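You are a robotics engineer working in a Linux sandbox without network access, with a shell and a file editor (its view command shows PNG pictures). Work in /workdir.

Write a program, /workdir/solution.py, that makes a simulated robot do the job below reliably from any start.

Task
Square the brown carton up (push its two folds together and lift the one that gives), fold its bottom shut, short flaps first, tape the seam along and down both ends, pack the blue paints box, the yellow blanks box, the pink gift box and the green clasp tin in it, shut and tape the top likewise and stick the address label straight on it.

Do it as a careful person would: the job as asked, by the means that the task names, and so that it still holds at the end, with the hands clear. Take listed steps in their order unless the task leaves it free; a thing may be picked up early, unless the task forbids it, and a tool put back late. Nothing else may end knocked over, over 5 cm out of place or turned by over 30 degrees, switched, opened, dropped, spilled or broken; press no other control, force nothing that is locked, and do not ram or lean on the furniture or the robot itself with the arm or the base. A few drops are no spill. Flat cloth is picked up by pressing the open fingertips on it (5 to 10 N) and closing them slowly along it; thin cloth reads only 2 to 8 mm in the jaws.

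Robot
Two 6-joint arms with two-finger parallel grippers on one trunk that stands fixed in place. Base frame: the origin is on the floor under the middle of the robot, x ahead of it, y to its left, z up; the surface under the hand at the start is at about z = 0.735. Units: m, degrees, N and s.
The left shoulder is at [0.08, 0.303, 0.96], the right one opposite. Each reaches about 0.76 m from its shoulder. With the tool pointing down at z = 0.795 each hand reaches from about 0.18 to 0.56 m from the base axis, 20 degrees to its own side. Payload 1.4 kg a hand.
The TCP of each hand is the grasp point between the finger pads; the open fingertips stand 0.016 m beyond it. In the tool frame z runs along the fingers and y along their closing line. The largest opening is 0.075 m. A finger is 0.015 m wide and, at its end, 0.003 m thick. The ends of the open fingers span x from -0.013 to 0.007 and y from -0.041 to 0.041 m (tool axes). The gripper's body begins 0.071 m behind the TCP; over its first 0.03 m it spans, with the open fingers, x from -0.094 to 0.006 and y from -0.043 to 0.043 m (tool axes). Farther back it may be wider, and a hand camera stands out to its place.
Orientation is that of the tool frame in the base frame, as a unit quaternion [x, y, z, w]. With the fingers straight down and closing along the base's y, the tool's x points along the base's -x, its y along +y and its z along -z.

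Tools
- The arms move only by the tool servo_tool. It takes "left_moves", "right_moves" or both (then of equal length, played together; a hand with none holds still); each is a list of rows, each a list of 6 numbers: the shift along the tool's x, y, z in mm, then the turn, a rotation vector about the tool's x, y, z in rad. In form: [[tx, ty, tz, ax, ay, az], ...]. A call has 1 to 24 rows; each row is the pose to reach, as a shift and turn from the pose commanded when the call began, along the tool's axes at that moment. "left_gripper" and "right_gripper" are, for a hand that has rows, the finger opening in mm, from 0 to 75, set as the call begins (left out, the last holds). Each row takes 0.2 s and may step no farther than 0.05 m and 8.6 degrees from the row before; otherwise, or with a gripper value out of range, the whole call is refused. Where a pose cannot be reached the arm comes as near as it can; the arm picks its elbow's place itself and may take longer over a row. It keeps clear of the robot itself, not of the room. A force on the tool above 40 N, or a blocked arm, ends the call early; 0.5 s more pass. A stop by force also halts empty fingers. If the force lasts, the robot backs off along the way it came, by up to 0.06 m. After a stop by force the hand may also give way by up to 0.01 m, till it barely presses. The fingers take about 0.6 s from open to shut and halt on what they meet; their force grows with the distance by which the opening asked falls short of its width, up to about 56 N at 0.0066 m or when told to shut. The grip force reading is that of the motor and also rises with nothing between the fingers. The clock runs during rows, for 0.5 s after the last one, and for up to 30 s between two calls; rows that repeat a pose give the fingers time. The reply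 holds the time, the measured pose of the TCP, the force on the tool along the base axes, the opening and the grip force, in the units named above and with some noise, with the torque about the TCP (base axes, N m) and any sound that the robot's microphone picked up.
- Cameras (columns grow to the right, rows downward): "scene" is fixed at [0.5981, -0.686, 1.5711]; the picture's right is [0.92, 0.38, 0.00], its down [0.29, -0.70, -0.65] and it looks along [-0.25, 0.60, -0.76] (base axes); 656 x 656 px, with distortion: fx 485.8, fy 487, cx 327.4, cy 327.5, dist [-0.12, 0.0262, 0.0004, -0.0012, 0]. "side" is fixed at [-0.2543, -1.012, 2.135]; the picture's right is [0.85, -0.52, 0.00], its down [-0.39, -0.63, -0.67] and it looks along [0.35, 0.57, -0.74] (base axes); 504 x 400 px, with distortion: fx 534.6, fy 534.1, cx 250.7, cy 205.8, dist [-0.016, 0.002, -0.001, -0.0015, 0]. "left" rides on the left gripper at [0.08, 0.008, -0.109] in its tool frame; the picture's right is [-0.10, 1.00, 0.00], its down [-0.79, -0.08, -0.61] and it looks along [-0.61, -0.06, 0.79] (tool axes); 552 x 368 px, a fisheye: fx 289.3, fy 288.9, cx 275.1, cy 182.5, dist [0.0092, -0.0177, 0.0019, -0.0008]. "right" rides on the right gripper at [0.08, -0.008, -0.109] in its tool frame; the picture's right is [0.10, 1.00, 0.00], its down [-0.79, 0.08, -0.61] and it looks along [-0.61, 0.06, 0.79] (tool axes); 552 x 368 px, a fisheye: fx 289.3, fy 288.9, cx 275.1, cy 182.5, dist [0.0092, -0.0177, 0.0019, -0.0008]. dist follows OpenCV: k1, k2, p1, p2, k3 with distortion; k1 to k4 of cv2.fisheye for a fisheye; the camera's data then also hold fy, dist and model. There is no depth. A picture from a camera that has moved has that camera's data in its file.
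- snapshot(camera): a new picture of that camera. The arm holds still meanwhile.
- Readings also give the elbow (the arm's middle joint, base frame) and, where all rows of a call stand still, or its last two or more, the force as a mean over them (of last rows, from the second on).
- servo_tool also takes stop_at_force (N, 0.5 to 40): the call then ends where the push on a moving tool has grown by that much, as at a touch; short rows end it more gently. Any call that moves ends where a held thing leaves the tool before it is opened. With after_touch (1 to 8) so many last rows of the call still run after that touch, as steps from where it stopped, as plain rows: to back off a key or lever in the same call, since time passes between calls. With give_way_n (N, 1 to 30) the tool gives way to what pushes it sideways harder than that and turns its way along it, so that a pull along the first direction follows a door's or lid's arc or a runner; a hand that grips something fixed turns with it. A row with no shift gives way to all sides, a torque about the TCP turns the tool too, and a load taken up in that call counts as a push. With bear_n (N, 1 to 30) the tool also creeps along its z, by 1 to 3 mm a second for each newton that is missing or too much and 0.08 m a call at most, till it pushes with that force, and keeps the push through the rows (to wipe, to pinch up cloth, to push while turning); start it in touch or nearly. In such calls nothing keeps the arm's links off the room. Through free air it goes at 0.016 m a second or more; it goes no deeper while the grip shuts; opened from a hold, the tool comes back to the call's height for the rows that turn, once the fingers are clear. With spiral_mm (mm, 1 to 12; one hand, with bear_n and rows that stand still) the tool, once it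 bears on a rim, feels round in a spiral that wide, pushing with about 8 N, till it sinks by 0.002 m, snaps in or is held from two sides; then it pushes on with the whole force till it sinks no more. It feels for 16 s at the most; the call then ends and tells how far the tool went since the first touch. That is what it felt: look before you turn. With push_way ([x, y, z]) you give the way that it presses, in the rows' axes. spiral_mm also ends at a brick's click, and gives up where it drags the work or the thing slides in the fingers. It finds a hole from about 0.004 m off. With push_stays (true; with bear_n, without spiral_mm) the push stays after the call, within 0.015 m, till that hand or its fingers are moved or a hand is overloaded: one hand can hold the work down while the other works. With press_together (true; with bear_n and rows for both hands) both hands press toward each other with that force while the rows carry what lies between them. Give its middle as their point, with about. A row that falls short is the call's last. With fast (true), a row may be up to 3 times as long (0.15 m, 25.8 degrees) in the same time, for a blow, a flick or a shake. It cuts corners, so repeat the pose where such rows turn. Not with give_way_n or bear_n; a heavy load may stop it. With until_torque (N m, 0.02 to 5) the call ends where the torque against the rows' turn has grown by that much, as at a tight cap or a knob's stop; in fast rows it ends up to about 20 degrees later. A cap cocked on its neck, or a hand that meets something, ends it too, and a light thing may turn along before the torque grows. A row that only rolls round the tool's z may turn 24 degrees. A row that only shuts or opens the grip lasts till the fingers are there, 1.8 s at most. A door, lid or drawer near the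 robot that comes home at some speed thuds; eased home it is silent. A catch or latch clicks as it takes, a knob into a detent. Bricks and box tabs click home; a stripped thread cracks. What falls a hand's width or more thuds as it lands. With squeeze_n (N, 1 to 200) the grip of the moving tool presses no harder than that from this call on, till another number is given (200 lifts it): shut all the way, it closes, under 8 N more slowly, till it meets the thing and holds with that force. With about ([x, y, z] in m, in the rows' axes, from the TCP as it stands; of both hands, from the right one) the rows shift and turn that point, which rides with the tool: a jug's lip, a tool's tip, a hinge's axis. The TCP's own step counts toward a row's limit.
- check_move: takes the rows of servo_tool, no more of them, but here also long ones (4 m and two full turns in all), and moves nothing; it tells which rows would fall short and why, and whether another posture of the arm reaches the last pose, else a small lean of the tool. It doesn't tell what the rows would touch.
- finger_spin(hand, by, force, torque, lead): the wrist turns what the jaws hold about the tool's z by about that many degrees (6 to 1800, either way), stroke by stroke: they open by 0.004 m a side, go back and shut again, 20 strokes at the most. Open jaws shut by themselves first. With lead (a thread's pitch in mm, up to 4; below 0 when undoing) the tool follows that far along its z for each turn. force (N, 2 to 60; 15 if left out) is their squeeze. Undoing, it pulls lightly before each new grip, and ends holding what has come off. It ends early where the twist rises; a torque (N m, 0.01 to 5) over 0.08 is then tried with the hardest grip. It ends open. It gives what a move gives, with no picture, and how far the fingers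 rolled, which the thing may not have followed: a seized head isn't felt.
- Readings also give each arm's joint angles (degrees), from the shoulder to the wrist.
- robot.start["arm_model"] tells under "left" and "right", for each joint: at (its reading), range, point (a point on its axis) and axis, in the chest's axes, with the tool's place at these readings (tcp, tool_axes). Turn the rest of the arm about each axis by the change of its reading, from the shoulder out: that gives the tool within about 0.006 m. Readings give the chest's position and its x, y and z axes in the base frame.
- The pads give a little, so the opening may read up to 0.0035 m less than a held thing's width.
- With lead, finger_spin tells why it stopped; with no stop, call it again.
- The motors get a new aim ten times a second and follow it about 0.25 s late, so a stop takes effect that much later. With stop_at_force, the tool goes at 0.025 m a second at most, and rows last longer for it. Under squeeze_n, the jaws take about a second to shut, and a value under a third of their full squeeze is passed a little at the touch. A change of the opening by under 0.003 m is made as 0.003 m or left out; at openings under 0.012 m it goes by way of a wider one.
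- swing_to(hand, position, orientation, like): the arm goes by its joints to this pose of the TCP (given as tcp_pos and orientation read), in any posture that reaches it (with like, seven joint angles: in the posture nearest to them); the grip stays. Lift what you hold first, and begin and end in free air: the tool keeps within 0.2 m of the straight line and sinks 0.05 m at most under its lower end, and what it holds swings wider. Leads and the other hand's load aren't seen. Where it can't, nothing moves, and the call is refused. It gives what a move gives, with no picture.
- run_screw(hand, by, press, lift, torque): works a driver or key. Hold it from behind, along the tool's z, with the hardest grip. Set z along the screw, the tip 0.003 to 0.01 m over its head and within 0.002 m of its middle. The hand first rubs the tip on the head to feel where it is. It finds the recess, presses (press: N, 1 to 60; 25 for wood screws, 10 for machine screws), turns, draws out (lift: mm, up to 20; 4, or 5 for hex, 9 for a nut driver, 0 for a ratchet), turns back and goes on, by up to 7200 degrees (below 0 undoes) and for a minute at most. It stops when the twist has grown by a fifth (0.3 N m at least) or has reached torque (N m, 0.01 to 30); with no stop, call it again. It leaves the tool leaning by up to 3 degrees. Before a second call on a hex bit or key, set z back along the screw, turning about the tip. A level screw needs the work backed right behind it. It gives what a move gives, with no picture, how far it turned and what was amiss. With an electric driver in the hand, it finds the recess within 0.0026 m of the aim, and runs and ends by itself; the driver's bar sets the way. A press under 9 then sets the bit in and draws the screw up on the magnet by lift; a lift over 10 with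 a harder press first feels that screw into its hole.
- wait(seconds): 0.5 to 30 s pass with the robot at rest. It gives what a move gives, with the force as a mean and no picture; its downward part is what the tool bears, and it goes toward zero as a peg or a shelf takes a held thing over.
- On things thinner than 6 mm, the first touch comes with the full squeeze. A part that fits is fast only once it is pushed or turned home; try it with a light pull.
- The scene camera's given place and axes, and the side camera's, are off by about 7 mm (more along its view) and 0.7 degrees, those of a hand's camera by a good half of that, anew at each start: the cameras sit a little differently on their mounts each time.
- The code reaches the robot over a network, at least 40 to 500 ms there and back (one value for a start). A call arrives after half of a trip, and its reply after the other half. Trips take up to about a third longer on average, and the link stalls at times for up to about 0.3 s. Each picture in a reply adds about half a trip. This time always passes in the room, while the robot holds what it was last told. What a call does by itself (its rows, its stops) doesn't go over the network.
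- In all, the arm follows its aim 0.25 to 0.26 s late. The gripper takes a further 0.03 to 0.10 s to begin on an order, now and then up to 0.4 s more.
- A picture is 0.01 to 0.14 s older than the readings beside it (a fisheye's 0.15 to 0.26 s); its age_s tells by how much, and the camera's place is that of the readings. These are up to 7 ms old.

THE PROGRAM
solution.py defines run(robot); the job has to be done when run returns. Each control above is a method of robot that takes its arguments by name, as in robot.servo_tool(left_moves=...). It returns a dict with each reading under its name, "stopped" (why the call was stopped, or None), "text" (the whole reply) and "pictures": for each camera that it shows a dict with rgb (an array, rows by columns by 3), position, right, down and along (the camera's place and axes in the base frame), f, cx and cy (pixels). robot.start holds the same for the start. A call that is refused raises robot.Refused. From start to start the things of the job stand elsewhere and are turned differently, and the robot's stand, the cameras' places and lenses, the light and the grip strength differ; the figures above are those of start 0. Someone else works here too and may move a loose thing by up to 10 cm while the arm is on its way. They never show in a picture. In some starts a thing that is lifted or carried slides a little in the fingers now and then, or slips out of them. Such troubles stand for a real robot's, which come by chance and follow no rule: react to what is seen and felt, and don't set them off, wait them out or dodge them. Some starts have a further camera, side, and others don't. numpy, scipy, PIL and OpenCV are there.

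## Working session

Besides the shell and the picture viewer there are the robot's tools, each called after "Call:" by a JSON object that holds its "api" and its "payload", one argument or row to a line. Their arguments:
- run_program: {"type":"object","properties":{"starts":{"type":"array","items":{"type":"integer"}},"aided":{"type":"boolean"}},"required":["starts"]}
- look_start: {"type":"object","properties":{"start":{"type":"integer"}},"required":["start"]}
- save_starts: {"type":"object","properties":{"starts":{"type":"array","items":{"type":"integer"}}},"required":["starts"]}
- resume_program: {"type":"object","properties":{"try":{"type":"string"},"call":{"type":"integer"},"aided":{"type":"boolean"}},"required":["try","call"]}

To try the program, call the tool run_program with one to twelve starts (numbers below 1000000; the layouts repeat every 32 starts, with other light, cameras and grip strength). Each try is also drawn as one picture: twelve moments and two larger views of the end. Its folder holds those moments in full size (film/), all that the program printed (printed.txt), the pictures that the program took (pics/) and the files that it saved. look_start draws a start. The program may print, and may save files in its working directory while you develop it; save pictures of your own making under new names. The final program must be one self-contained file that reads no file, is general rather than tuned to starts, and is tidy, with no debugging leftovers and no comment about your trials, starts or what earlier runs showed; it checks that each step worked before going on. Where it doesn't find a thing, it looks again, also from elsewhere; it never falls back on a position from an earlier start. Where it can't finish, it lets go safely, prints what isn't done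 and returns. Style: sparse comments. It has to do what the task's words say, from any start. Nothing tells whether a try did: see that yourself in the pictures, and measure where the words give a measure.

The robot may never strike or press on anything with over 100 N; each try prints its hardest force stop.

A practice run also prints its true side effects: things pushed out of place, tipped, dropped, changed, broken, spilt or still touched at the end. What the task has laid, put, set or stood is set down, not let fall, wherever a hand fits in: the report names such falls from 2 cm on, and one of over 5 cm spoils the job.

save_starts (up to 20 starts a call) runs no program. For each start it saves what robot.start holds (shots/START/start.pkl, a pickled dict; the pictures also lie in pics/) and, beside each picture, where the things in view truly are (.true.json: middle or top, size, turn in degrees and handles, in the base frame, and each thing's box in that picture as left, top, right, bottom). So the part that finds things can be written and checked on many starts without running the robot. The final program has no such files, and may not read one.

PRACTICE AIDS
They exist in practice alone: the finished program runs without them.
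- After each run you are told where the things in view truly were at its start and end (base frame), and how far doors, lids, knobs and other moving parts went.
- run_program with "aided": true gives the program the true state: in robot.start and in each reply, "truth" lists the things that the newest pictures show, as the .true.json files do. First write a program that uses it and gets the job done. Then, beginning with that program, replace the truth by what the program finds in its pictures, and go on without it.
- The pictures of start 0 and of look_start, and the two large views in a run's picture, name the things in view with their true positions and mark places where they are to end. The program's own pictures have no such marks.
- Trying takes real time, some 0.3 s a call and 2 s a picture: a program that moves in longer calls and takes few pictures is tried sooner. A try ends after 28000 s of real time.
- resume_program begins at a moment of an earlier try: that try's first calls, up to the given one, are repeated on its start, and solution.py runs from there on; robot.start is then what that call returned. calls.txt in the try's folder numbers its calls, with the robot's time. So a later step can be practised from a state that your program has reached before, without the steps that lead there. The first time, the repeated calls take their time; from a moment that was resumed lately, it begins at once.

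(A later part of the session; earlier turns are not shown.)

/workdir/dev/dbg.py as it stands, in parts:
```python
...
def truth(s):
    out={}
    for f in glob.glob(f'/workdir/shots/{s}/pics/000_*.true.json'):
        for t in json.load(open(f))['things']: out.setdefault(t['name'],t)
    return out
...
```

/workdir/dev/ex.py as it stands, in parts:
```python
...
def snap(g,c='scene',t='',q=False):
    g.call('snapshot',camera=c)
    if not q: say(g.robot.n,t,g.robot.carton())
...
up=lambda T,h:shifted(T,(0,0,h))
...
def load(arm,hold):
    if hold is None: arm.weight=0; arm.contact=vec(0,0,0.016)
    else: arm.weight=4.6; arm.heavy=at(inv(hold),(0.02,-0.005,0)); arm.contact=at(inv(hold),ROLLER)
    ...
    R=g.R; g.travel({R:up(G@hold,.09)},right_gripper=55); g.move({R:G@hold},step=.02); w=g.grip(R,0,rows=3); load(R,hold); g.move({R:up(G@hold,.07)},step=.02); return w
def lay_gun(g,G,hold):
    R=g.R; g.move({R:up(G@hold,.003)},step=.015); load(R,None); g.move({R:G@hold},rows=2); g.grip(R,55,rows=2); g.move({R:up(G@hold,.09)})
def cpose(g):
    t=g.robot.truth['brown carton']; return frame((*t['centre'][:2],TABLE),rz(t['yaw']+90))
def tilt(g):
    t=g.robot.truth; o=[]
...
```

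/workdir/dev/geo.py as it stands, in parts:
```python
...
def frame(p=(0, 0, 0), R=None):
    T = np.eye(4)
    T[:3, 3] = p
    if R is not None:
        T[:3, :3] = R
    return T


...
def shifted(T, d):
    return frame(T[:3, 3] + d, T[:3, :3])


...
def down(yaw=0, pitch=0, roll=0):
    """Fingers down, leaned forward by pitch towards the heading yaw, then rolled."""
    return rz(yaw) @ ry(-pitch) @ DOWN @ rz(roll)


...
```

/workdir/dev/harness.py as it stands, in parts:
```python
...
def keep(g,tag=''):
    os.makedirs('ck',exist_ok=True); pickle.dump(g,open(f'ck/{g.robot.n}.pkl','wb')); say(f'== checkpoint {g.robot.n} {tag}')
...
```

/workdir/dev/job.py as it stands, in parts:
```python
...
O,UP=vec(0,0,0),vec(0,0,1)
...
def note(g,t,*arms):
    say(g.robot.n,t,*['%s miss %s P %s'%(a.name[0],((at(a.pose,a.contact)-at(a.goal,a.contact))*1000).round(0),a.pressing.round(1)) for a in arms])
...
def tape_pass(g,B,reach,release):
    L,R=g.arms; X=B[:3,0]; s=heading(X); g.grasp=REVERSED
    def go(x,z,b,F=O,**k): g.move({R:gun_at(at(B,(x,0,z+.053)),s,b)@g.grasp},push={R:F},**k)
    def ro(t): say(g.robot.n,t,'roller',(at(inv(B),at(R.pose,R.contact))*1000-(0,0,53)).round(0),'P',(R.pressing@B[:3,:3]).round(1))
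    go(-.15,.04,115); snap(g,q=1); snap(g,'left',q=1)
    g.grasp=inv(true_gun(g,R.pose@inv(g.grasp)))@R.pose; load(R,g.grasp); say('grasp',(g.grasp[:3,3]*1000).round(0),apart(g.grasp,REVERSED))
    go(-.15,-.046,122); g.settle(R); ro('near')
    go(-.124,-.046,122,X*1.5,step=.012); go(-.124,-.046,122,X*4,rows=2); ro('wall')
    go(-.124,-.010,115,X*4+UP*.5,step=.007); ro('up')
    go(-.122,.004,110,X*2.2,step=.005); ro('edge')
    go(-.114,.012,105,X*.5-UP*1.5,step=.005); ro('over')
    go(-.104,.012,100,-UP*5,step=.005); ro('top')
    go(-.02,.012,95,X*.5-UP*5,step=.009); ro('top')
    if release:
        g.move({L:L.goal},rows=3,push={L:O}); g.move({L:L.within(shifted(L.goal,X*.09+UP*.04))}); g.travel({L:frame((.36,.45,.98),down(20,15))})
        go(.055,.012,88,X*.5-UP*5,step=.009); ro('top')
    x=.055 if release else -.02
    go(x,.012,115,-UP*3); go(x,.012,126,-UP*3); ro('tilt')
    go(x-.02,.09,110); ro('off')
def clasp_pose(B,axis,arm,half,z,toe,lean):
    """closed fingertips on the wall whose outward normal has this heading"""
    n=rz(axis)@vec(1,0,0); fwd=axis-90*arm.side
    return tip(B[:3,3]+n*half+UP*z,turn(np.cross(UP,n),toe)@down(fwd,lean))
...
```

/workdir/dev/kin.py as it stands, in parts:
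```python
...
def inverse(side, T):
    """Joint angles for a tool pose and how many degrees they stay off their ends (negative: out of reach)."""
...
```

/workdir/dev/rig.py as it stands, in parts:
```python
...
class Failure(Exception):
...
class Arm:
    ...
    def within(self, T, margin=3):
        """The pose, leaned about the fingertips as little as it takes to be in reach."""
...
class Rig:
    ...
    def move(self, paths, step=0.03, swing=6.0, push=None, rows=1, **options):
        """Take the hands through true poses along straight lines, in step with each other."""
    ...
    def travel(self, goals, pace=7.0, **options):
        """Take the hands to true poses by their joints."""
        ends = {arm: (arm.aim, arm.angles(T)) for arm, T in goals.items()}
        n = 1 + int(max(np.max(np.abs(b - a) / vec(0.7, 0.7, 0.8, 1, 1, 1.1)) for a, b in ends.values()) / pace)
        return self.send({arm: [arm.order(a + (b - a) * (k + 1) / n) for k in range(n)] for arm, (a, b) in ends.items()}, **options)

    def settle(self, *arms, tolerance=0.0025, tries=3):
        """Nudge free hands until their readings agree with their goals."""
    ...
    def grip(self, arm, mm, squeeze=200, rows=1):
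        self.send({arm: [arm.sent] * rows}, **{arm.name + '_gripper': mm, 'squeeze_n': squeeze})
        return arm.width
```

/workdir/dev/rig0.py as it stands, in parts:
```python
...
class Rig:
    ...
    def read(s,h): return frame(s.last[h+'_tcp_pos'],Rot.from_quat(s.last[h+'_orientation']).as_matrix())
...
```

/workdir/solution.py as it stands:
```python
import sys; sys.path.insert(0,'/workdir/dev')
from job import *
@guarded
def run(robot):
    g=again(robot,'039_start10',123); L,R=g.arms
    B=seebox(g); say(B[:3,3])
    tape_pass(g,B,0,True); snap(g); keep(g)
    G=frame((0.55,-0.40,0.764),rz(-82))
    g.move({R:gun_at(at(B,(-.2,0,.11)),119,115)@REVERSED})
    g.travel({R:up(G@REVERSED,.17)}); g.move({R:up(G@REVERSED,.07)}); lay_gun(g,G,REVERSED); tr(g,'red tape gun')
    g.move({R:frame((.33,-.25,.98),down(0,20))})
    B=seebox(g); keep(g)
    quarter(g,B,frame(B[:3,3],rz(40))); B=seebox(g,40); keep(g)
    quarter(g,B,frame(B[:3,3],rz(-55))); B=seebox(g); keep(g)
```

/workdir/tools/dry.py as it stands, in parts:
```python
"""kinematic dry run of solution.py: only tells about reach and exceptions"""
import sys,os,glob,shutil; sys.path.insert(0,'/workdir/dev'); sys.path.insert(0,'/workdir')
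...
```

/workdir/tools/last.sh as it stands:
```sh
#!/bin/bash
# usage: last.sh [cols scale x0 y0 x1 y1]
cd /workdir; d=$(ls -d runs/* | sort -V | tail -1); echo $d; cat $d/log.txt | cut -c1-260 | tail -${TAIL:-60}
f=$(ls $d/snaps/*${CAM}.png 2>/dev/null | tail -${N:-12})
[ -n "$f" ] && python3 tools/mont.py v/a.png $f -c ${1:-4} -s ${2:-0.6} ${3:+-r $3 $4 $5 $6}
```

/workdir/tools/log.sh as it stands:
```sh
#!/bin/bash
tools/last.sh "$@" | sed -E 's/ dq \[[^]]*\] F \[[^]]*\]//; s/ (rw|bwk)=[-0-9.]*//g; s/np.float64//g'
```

View /workdir/v/a.png

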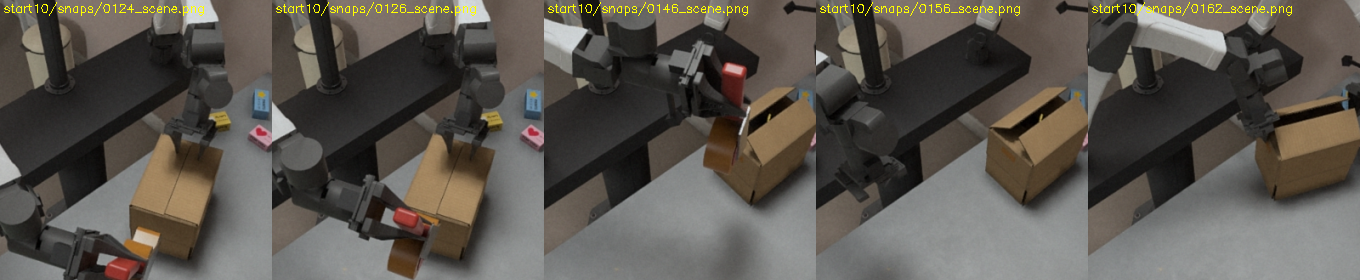

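```bash
cd /workdir; python3 - <<'E'
s=open('dev/job.py').read()
a=s.index("    go(-.122,.004,110"); b=s.index("    go(-.02,.012,95")
s=s[:a]+"""    for z in (.008,.016,.024,.032):
        go(-.124,z,110,X*3.2+UP*.5,step=.005); ro('edge')
        if at(inv(B),at(R.pose,R.contact))[0]>-.112: break
    else: raise Failure('edge')
    go(-.100,.012,105,-UP*1.5,step=.005); ro('over')
    go(-.100,.012,100,-UP*5,step=.005); ro('top')
"""+s[b:]
s+='''
def lay_gun(g,G,hold):
    R=g.R; g.move({R:up(G@hold,.02)},step=.02); g.settle(R); g.move({R:up(G@hold,-.012)},step=.005,stop_at_force=6); load(R,None); note(g,'laid',R); say(((R.pose-G@hold)[:3,3]*1000).round(0))
    g.grip(R,55,rows=2); g.move({R:up(R.goal,.09)})
'''
open('dev/job.py','w').write(s)
s=open('solution.py').read()
s=s.replace("snap(g); keep(g)\n    G=","snap(g); keep(g)\n    if g.robot.truth['brown carton front bottom flap']['now']<84: return\n    G=")
open('solution.py','w').write(s)
E
```

```text
(no output)
```

Call:
{"api": "resume_program", "payload": {
  "try": "039_start10",
  "call": 123,
  "aided": true
}}

```text
start 10: the program ran to its end; ended at 245 s after 45 calls; force stops 0; side effects: order right is still touched; order left is still touched; picture: runs/044_start10/film.png
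truly, at the start (base frame, m): brown carton middle [0.423, 0.124, 0.737], turned -90.0 degrees; blue paints box middle [0.332, 0.482, 0.754], turned -51.0 degrees; brown carton inside top [0.378, 0.124, 0.813], turned -90.0 degrees; yellow blanks box middle [0.291, 0.311, 0.752], turned 64.0 degrees; pink gift box middle [0.424, 0.381, 0.749], turned 3.0 degrees; green clasp tin middle [0.391, -0.422, 0.752], turned -113.0 degrees; address label middle [0.558, 0.384, 0.81], turned -90.0 degrees; brown carton back bottom flap middle [0.334, -0.026, 0.746], turned to 0.0 degrees (shut 90.0, open 0.0); brown carton back wall middle [0.423, -0.026, 0.746], turned to 178.0 degrees (shut 90.0, open 0.0); brown carton right wall middle [0.423, -0.061, 0.739], turned to 2.0 degrees (shut 90.0, open 0.0); brown carton front bottom flap middle [0.334, 0.124, 0.737], turned to 0.0 degrees (shut 90.0, open 0.0); brown carton left bottom flap middle [0.338, 0.159, 0.743], turned to 0.0 degrees (shut 90.0, open 0.0); brown carton back top flap middle [0.512, -0.026, 0.746], turned to 0.0 degrees (shut 90.0, open 0.0); brown carton left wall middle [0.423, 0.159, 0.743], turned to 2.0 degrees (shut 90.0, open 0.0); red tape gun middle [0.446, -0.252, 0.764], turned 2.0 degrees; brown carton front top flap middle [0.512, 0.124, 0.737], turned to 0.0 degrees (shut 90.0, open 0.0)
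truly, at the end (base frame, m): brown carton middle [0.426, 0.135, 0.862], turned 70.0 degrees; blue paints box middle [0.332, 0.482, 0.754], turned -51.0 degrees; brown carton inside top [0.354, 0.162, 0.907], turned 70.0 degrees; yellow blanks box middle [0.298, 0.334, 0.752], turned 76.0 degrees; pink gift box middle [0.424, 0.381, 0.749], turned 3.0 degrees; green clasp tin middle [0.391, -0.422, 0.752], turned -113.0 degrees; address label middle [0.558, 0.384, 0.81], turned -90.0 degrees; brown carton right wall middle [0.392, 0.265, 0.863], turned to 91.3 degrees (shut 90.0, open 0.0); brown carton left wall middle [0.314, 0.055, 0.861], turned to 91.3 degrees (shut 90.0, open 0.0); brown carton left bottom flap middle [0.327, 0.091, 0.905], turned to 94.3 degrees (shut 90.0, open 0.0); brown carton right bottom flap middle [0.38, 0.229, 0.906], turned to 94.9 degrees (shut 90.0, open 0.0); brown carton back bottom flap middle [0.316, 0.172, 0.912], turned to 90.4 degrees (shut 90.0, open 0.0); brown carton right top flap middle [0.393, 0.265, 0.778], turned to 0.2 degrees (shut 90.0, open 0.0); brown carton left top flap middle [0.315, 0.056, 0.777], turned to 1.0 degrees (shut 90.0, open 0.0); brown carton front bottom flap middle [0.39, 0.148, 0.913], turned to 89.6 degrees (shut 90.0, open 0.0); brown carton back wall middle [0.281, 0.185, 0.862], turned to 88.7 degrees (shut 90.0, open 0.0)
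truly, parts that move: brown carton back bottom flap turns from 90 (shut) to 0 (open) degrees: 0 at the start, 0 to 90.6 on the way, 90.4 at the end; brown carton back wall turns from 90 (shut) to 0 (open) degrees: 178 at the start, 88.5 to 178 on the way, 88.7 at the end; brown carton right wall turns from 90 (shut) to 0 (open) degrees: 2 at the start, 2 to 91.5 on the way, 91.3 at the end; brown carton front bottom flap turns from 90 (shut) to 0 (open) degrees: 0 at the start, 0 to 89.8 on the way, 89.6 at the end; brown carton left bottom flap turns from 90 (shut) to 0 (open) degrees: 0 at the start, 0 to 95.9 on the way, 94.3 at the end; brown carton back top flap turns from 90 (shut) to 0 (open) degrees: 0 at the start, 0 to 0 on the way, 0 at the end; brown carton left wall turns from 90 (shut) to 0 (open) degrees: 2 at the start, 2 to 91.3 on the way, 91.3 at the end; brown carton front top flap turns from 90 (shut) to 0 (open) degrees: 0 at the start, -0.7 to 0 on the way, -0.3 at the end
EXC f'the {arm.name} hand cannot reach there')
rig.Failure: the right hand cannot reach there
```

```bash
cd /workdir; sed -i 's/s\/np.float64\/\/g/s\/np.float64\/\/g; s\/ (bbfk|fbf|lbf|rbf|lw)=(9[0-9]|89)[0-9.]*\/\/g/' tools/log.sh; TAIL=70 N=10 CAM=scene tools/log.sh 5 0.85 170 90 490 420
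```

```text
runs/044_start10
124  C[0.503, 0.038, 0.861] y119 t90
[0.437 0.002 0.861]
grasp [-62. -28. -19.] ((0.018107762381043967), (2.774059647141847))
131 near roller [-144.    4.  -46.] P [-0.1 -0.4  0. ]
  [132] servo_tool None ['heard: rip']
133 wall roller [-126.   -7.  -40.] P [ 4.6  0.4 -1.2]
134 up roller [-120.    2.  -11.] P [3.5 0.5 0.8]
  [135] servo_tool None ['heard: rip']
135 edge roller [-115.   -0.   11.] P [1.7 2.4 1.6]
136 edge roller [-110.    2.   16.] P [0.9 3.4 2.7]
137 over roller [-100.   -2.   18.] P [-0.2 -0.1 -1.9]
138 top roller [-117.    3.    7.] P [ 0.8 -1.  -4.8]
139 top roller [-108.   33.  -29.] P [ 8.2  0.2 -1. ]
  [141] servo_tool None ['heard: snap']
143 top roller [ 36.  38. -36.] P [ 0.6 -0.9 -0.4]
  [144] servo_tool stopped in row 6 (right hand): the arm was blocked; the commanded pose is now the measured one []
145 tilt roller [48.  4. -7.] P [-0.7  2.1 -0.3]
146 off roller [ 34. -12. 112.] P [-0.9  1.9 -0.9]
147  C[0.422, 0.194, 0.861] y112 t90
== checkpoint 147 
156 laid r miss [10. -3. 12.] P [-0.1 -1.5 -0.4]
[10. -3.  0.]
158 red tape gun {'centre': [0.561, -0.408, 0.764], 'size': [0.307, 0.125, 0.058], 'yaw': -80.0, 'tilt': 0, 'foot_top_z': [0.735, 0.793], 'handles': [[0.527, -0.32, 0.764]], 'n': 158}
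160  C[0.422, 0.194, 0.861] y112 t90
== checkpoint 160 
164 clasp l miss [-1. -1. -1.] P [ 1.7 -5.  -0. ] r miss [10.  1.  7.] P [-1.8  5.  -2.7]
165 turn l miss [-10.  -4.  -3.] P [ 1.  -4.1  0.2] r miss [16. -4.  3.] P [-1.7  5.5 -1.1]
166  C[0.426, 0.165, 0.861] y93 t90
167 turn l miss [-7.  3. -3.] P [-1.5 -4.6  1.7] r miss [ 19. -10.   4.] P [ 0.2  5.7 -2.2]
168  C[0.426, 0.135, 0.862] y70 t90
Traceback (most recent call last):
  File "/workdir/dev/harness.py", line 49, in run
    try: f(robot)
         ~^^^^^^^
  File "solution.py", line 14, in run
    quarter(g,B,frame(B[:3,3],rz(40))); B=seebox(g,40); keep(g)
    ~~~~~~~^^^^^^^^^^^^^^^^^^^^^^^^^^^
  File "/workdir/dev/job.py", line 45, in quarter
    g.move({arm:[w[arm] for w in way] for arm in g.arms},push=squeeze(a0+by*(i+1)/n,5),swing=9); note(g,'turn',L,R)
    ~~~~~~^^^^^^^^^^^^^^^^^^^^^^^^^^^^^^^^^^^^^^^^^^^^^^^^^^^^^^^^^^^^^^^^^^^^^^^^^^^^^^^^^^^^^
  File "/workdir/dev/rig.py", line 167, in move
    raise Failure(f'the {arm.name} hand cannot reach there')
rig.Failure: the right hand cannot reach there

real time 79
```

View /workdir/v/a.png

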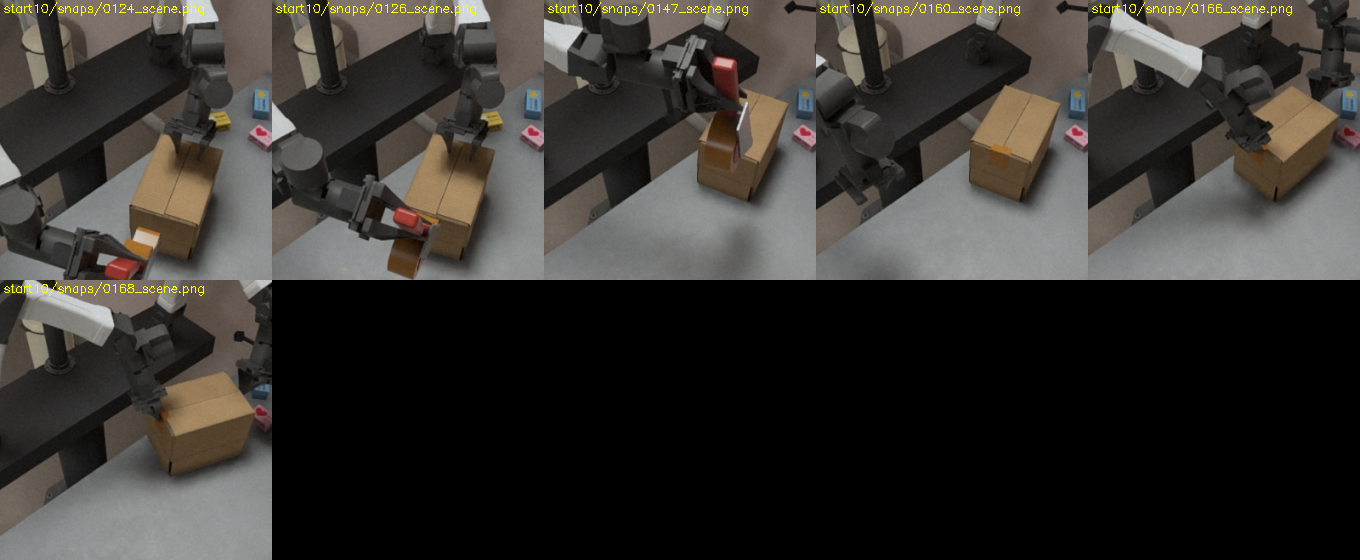

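```bash
cd /workdir; python3 - <<'E'
s=open('dev/job.py').read()
a=s.index("    go(-.15,-.046,122)"); b=s.index("def clasp_pose")
s=s[:a]+"""    b=112; where=lambda:at(inv(B),at(R.pose,R.contact))-(0,0,.053)
    go(-.15,-.046,b); g.settle(R); ro('near')
    go(-.124,-.046,b,X*1.5,step=.012); go(-.124,-.046,b,X*4,rows=2); ro('wall')
    go(-.124,-.010,b,X*4+UP*.5,step=.007); ro('up')
    for z in (.008,.016,.024,.032):
        go(-.122,z,b,X*3.5+UP*.5,step=.005); ro('edge')
        if where()[0]>-.114: break
    else: raise Failure('edge')
    go(-.09,.012,b,X-UP*2,step=.008); ro('over')
    go(-.08,.012,b,X-UP*5,step=.005); ro('top')
    if where()[2]<.002: raise Failure('fell')
    go(-.02,.012,100,X*.5-UP*5,step=.009); ro('top')
    if release:
        g.move({L:L.goal},rows=3,push={L:O}); g.move({L:L.within(shifted(L.goal,X*.09+UP*.04))}); g.travel({L:frame((.36,.45,.98),down(20,15))})
        go(.055,.012,90,X*.5-UP*5,step=.009); ro('top')
    x=.055 if release else -.02
    go(x,.012,115,-UP*3); go(x,.012,126,-UP*3); ro('tilt')
    go(x-.02,.09,110); ro('off')
"""+s[b:]
open('dev/job.py','w').write(s)
E
```

```text
(no output)
```

Call:
{"api": "resume_program", "payload": {
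  "try": "039_start10",
  "call": 123,
  "aided": true
}}

```text
start 10: the program ran to its end; ended at 265 s after 66 calls; force stops 0; side effects: none; picture: runs/045_start10/film.png
truly, at the start (base frame, m): brown carton middle [0.423, 0.124, 0.737], turned -90.0 degrees; blue paints box middle [0.332, 0.482, 0.754], turned -51.0 degrees; brown carton inside top [0.378, 0.124, 0.813], turned -90.0 degrees; yellow blanks box middle [0.291, 0.311, 0.752], turned 64.0 degrees; pink gift box middle [0.424, 0.381, 0.749], turned 3.0 degrees; green clasp tin middle [0.391, -0.422, 0.752], turned -113.0 degrees; address label middle [0.558, 0.384, 0.81], turned -90.0 degrees; brown carton back bottom flap middle [0.334, -0.026, 0.746], turned to 0.0 degrees (shut 90.0, open 0.0); brown carton back wall middle [0.423, -0.026, 0.746], turned to 178.0 degrees (shut 90.0, open 0.0); brown carton right wall middle [0.423, -0.061, 0.739], turned to 2.0 degrees (shut 90.0, open 0.0); brown carton front bottom flap middle [0.334, 0.124, 0.737], turned to 0.0 degrees (shut 90.0, open 0.0); brown carton left bottom flap middle [0.338, 0.159, 0.743], turned to 0.0 degrees (shut 90.0, open 0.0); brown carton back top flap middle [0.512, -0.026, 0.746], turned to 0.0 degrees (shut 90.0, open 0.0); brown carton left wall middle [0.423, 0.159, 0.743], turned to 2.0 degrees (shut 90.0, open 0.0); red tape gun middle [0.446, -0.252, 0.764], turned 2.0 degrees; brown carton front top flap middle [0.512, 0.124, 0.737], turned to 0.0 degrees (shut 90.0, open 0.0)
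truly, at the end (base frame, m): brown carton middle [0.365, -0.048, 0.861], turned -52.0 degrees; blue paints box middle [0.332, 0.482, 0.754], turned -51.0 degrees; brown carton inside top [0.425, -0.001, 0.906], turned -52.0 degrees; yellow blanks box middle [0.291, 0.311, 0.752], turned 64.0 degrees; pink gift box middle [0.424, 0.381, 0.749], turned 3.0 degrees; green clasp tin middle [0.391, -0.422, 0.752], turned -113.0 degrees; address label middle [0.558, 0.384, 0.81], turned -90.0 degrees; brown carton front bottom flap middle [0.395, -0.025, 0.912], turned to 89.9 degrees (shut 90.0, open 0.0); brown carton back bottom flap middle [0.453, 0.026, 0.912], turned to 90.3 degrees (shut 90.0, open 0.0); brown carton back wall middle [0.483, 0.049, 0.861], turned to 88.7 degrees (shut 90.0, open 0.0); brown carton left bottom flap middle [0.379, 0.059, 0.905], turned to 94.4 degrees (shut 90.0, open 0.0); brown carton right bottom flap middle [0.469, -0.058, 0.905], turned to 94.9 degrees (shut 90.0, open 0.0); brown carton left wall middle [0.355, 0.089, 0.861], turned to 91.3 degrees (shut 90.0, open 0.0); brown carton right wall middle [0.493, -0.088, 0.861], turned to 91.3 degrees (shut 90.0, open 0.0); brown carton front top flap middle [0.365, -0.048, 0.773], turned to 0.1 degrees (shut 90.0, open 0.0); brown carton back top flap middle [0.483, 0.049, 0.773], turned to 0.5 degrees (shut 90.0, open 0.0)
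truly, parts that move: brown carton back bottom flap turns from 90 (shut) to 0 (open) degrees: 0 at the start, 0 to 90.6 on the way, 90.3 at the end; brown carton back wall turns from 90 (shut) to 0 (open) degrees: 178 at the start, 88.5 to 178 on the way, 88.7 at the end; brown carton right wall turns from 90 (shut) to 0 (open) degrees: 2 at the start, 2 to 91.5 on the way, 91.3 at the end; brown carton front bottom flap turns from 90 (shut) to 0 (open) degrees: 0 at the start, 0 to 90 on the way, 89.9 at the end; brown carton left bottom flap turns from 90 (shut) to 0 (open) degrees: 0 at the start, 0 to 96.4 on the way, 94.4 at the end; brown carton back top flap turns from 90 (shut) to 0 (open) degrees: 0 at the start, 0 to 2 on the way, 0.5 at the end; brown carton left wall turns from 90 (shut) to 0 (open) degrees: 2 at the start, 2 to 91.3 on the way, 91.3 at the end; brown carton front top flap turns from 90 (shut) to 0 (open) degrees: 0 at the start, -0.5 to 0.1 on the way, 0.1 at the end
```

```bash
cd /workdir; TAIL=70 N=10 CAM=scene tools/log.sh 5 0.85 170 90 490 420
```

```text
runs/045_start10
124  C[0.503, 0.038, 0.861] y119 t90
[0.437 0.002 0.861]
grasp [-63. -28. -19.] ((0.018455696537303723), (2.5515133083644317))
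131 near roller [-149.    1.  -45.] P [-0.5  1.4  1.4]
133 wall roller [-126.   -7.  -38.] P [ 4.4  0.6 -0.8]
  [134] servo_tool None ['heard: rip']
134 up roller [-124.   -4.   -2.] P [ 4.2  0.3 -0.2]
  [135] servo_tool None ['heard: rip']
135 edge roller [-82.   9.  20.] P [-0.4  1.3  0.3]
136 over roller [-73.   9.  10.] P [-0.2 -0.3 -1.5]
137 top roller [-65.   9.   9.] P [-0.1 -0.3 -4.1]
  [138] servo_tool None ['heard: rip, rip']
138 top roller [-29.   2.  11.] P [ 1.3 -1.3 -5.5]
  [142] servo_tool None ['heard: rip, rip']
142 top roller [46.  0. 11.] P [ 0.7 -0.2 -4.8]
  [143] servo_tool None ['heard: rip']
144 tilt roller [52.  4.  5.] P [ 0.7 -1.  -2.8]
  [145] servo_tool None ['heard: snap']
145 off roller [ 33. -11. 108.] P [-0.2  0.8 -0.9]
146  C[0.501, 0.041, 0.861] y119 t90
== checkpoint 146 
155 laid r miss [ 2. -2.  8.] P [ 0.7 -0.7  2.3]
[ 2. -2. -4.]
157 red tape gun {'centre': [0.546, -0.41, 0.764], 'size': [0.307, 0.125, 0.058], 'yaw': -85.0, 'tilt': 0, 'foot_top_z': [0.735, 0.793], 'handles': [[0.521, -0.318, 0.764]], 'n': 157}
159  C[0.501, 0.041, 0.861] y119 t90
== checkpoint 159 
163 clasp l miss [1. 0. 0.] P [ 2.8 -4.5 -0.6] r miss [ 0.  2. -6.] P [-3.1  3.1  2. ]
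164 turn l miss [1. 0. 0.] P [ 0.3 -5.2 -0.2] r miss [-0.  0. -3.] P [-0.2  5.5 -0.2]
165  C[0.509, 0.012, 0.863] y95 t90
166 turn l miss [-2.  0. -1.] P [-1.7 -4.4  0.3] r miss [-2.  0. -1.] P [ 2.7  5.  -0.6]
167  C[0.5, -0.024, 0.863] y68 t90
168 turn l miss [-2.  1.  2.] P [-3.7 -3.   0.3] r miss [-2. -1. -4.] P [4.3 3.  0.5]
169  C[0.481, -0.053, 0.863] y40 t90
173  C[0.48, -0.055, 0.861] y41 t90
== checkpoint 173 
177 clasp l miss [1. 1. 1.] P [ 4.4 -4.  -1.9] r miss [-0.  2. -6.] P [-3.8  2.4  2. ]
178 turn l miss [-2.  0. -1.] P [ 1.9 -4.5  0.1] r miss [-1. -1. -5.] P [-1.6  4.6  0.8]
179  C[0.455, -0.073, 0.863] y19 t90
180 turn l miss [-5.  1. -0.] P [ 0.5 -5.5 -0.9] r miss [ 4.  0. -0.] P [-0.   5.1  0.2]
181  C[0.427, -0.074, 0.867] y-1 t92
182 turn l miss [-4.  0. -1.] P [-2.1 -4.   0.5] r miss [ 2. -2. -1.] P [2.5 4.8 0.1]
183  C[0.391, -0.069, 0.865] y-27 t91
184 turn l miss [-0.  0.  0.] P [-4.4 -2.5  0.8] r miss [-1. -0. -3.] P [4.  2.9 0.8]
185  C[0.364, -0.046, 0.863] y-53 t90
189  C[0.365, -0.048, 0.861] y-52 t90
== checkpoint 189 
real time 105
```

View /workdir/v/a.png

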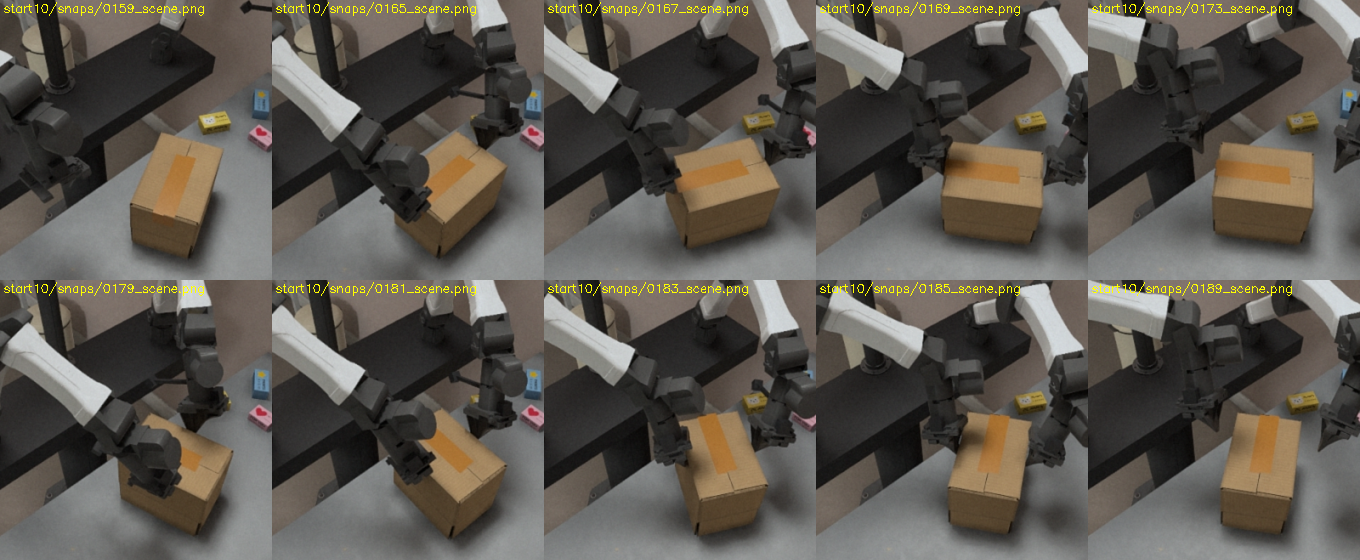

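```bash
cd /workdir; cat > /tmp/scan.py <<'E'
import sys; sys.path.insert(0,'/workdir/dev')
from plan import *
def pose(c,s,side,p,toe):
    R=rz(s-90)@ry(-p)@rx(-side*toe)@down(90*side)
    return tip(vec(*c)+rz(s)@vec(.113*side,0,0),R,(.007,0,.016))
T=pose((.44,0,.86),90,1,0,42); print(T[:3,:3].round(2),at(T,(.08,0,-.109)))
for toe in (42,50):
 for p0 in (75,60,45):
  line=[]
  for x in (.40,.46,.53):
    for y in (-.11,0,.08):
        m=[]
        for side in (1,-1):
            m.append(min(inverse(side,pose((x,y,z),90,side,p,toe))[1] for z,p in ((.862,p0),(.89,p0-45),(.812,p0-90),(.812,p0),(.84,p0-45),(.788,p0-90),(.87,p0-90))))
        line.append('%3d/%3d'%tuple(max(-9,k) for k in m))
    line.append('|')
  print(toe,p0,*line)
for z,p in ((.862,60),(.812,60),(.89,15),(.788,-30)): print(z,p,inverse(1,pose((.46,0,z),90,1,p,42)))
E
python3 /tmp/scan.py
```

```text
[[-0.   -1.    0.  ]
 [-0.74  0.   -0.67]
 [ 0.67 -0.   -0.74]] [0.44  0.142 1.002]
42 75  -9/ -5  -9/ -9  -9/ -9 |  -1/  5  -5/ -5   0/ -3 |   5/ -9   3/  3  -9/  9 |
42 60  -1/  0   6/  6   2/  3 |   2/ -9   0/  0  -9/  6 |  -9/ -9  -9/ -9  -9/ -9 |
42 45  -2/ -9  -5/ -5  -9/  1 |  -9/ -9  -9/ -9  -9/ -9 |  -9/ -9  -9/ -9  -9/ -9 |
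50 75  -9/  5  -9/ -9  -3/ -9 |   0/  5  -1/ -1   7/ -1 |   3/ -9   8/  8  -8/  8 |
50 60  -2/  0   8/  8   4/  3 |   1/ -9   4/  4  -7/  6 |  -9/ -9  -9/ -9  -9/ -9 |
50 45  -3/ -9   0/  0  -9/  2 |  -1/ -9  -9/ -9  -9/ -5 |  -9/ -9  -9/ -9  -9/ -9 |
0.862 60 (array([ -4.953,  32.032, 141.314, -55.349, -37.667, -93.126]), np.float64(22.874074130505605))
0.812 60 (array([ -4.953,  45.115, 139.302, -66.421, -37.667, -93.126]), np.float64(19.57917158219388))
0.89 15 (array([ -4.14 ,  26.946, 109.77 ,  24.787, -40.806, -95.285]), np.float64(20.71452138292028))
0.788 -30 (array([ -3.435,  67.326,  64.877,  75.001, -43.645, -94.112]), np.float64(10.998710146660699))
```

```bash
cd /workdir; ls; ls dev tools runs | head -120; wc -l dev/*.py solution.py
```

```text
dev
pics
runs
shots
solution.py
start0
tools
v
dev:
__pycache__
cal.pkl
dbg.py
ex.py
geo.py
harness.py
job.py
kin.py
plan.py
rig.py
rig0.py
see0.py

runs:
003_start10
004_start10
004_start13
004_start23
005_start10
006_start10
007_start10
008_start10
009_start10
010_start10
011_start10
012_start10
013_start10
014_start10
015_start10
016_start10
017_start10
018_start10
019_start10
020_start10
021_start10
022_start10
023_start10
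024_start10
025_start10
026_start10
027_start10
028_start10
029_start10
030_start10
031_start10
032_start10
033_start10
034_start10
035_start10
036_start10
037_start10
038_start10
039_start10
040_start10
041_start10
042_start10
043_start10
044_start10
045_start10

tools:
dry.py
last.sh
log.sh
maps.py
mont.py
rect.py
tru.py
   28 dev/dbg.py
   84 dev/ex.py
  132 dev/geo.py
   52 dev/harness.py
   53 dev/job.py
   50 dev/kin.py
   65 dev/plan.py
  201 dev/rig.py
   36 dev/rig0.py
   70 dev/see0.py
   15 solution.py
  786 total
```

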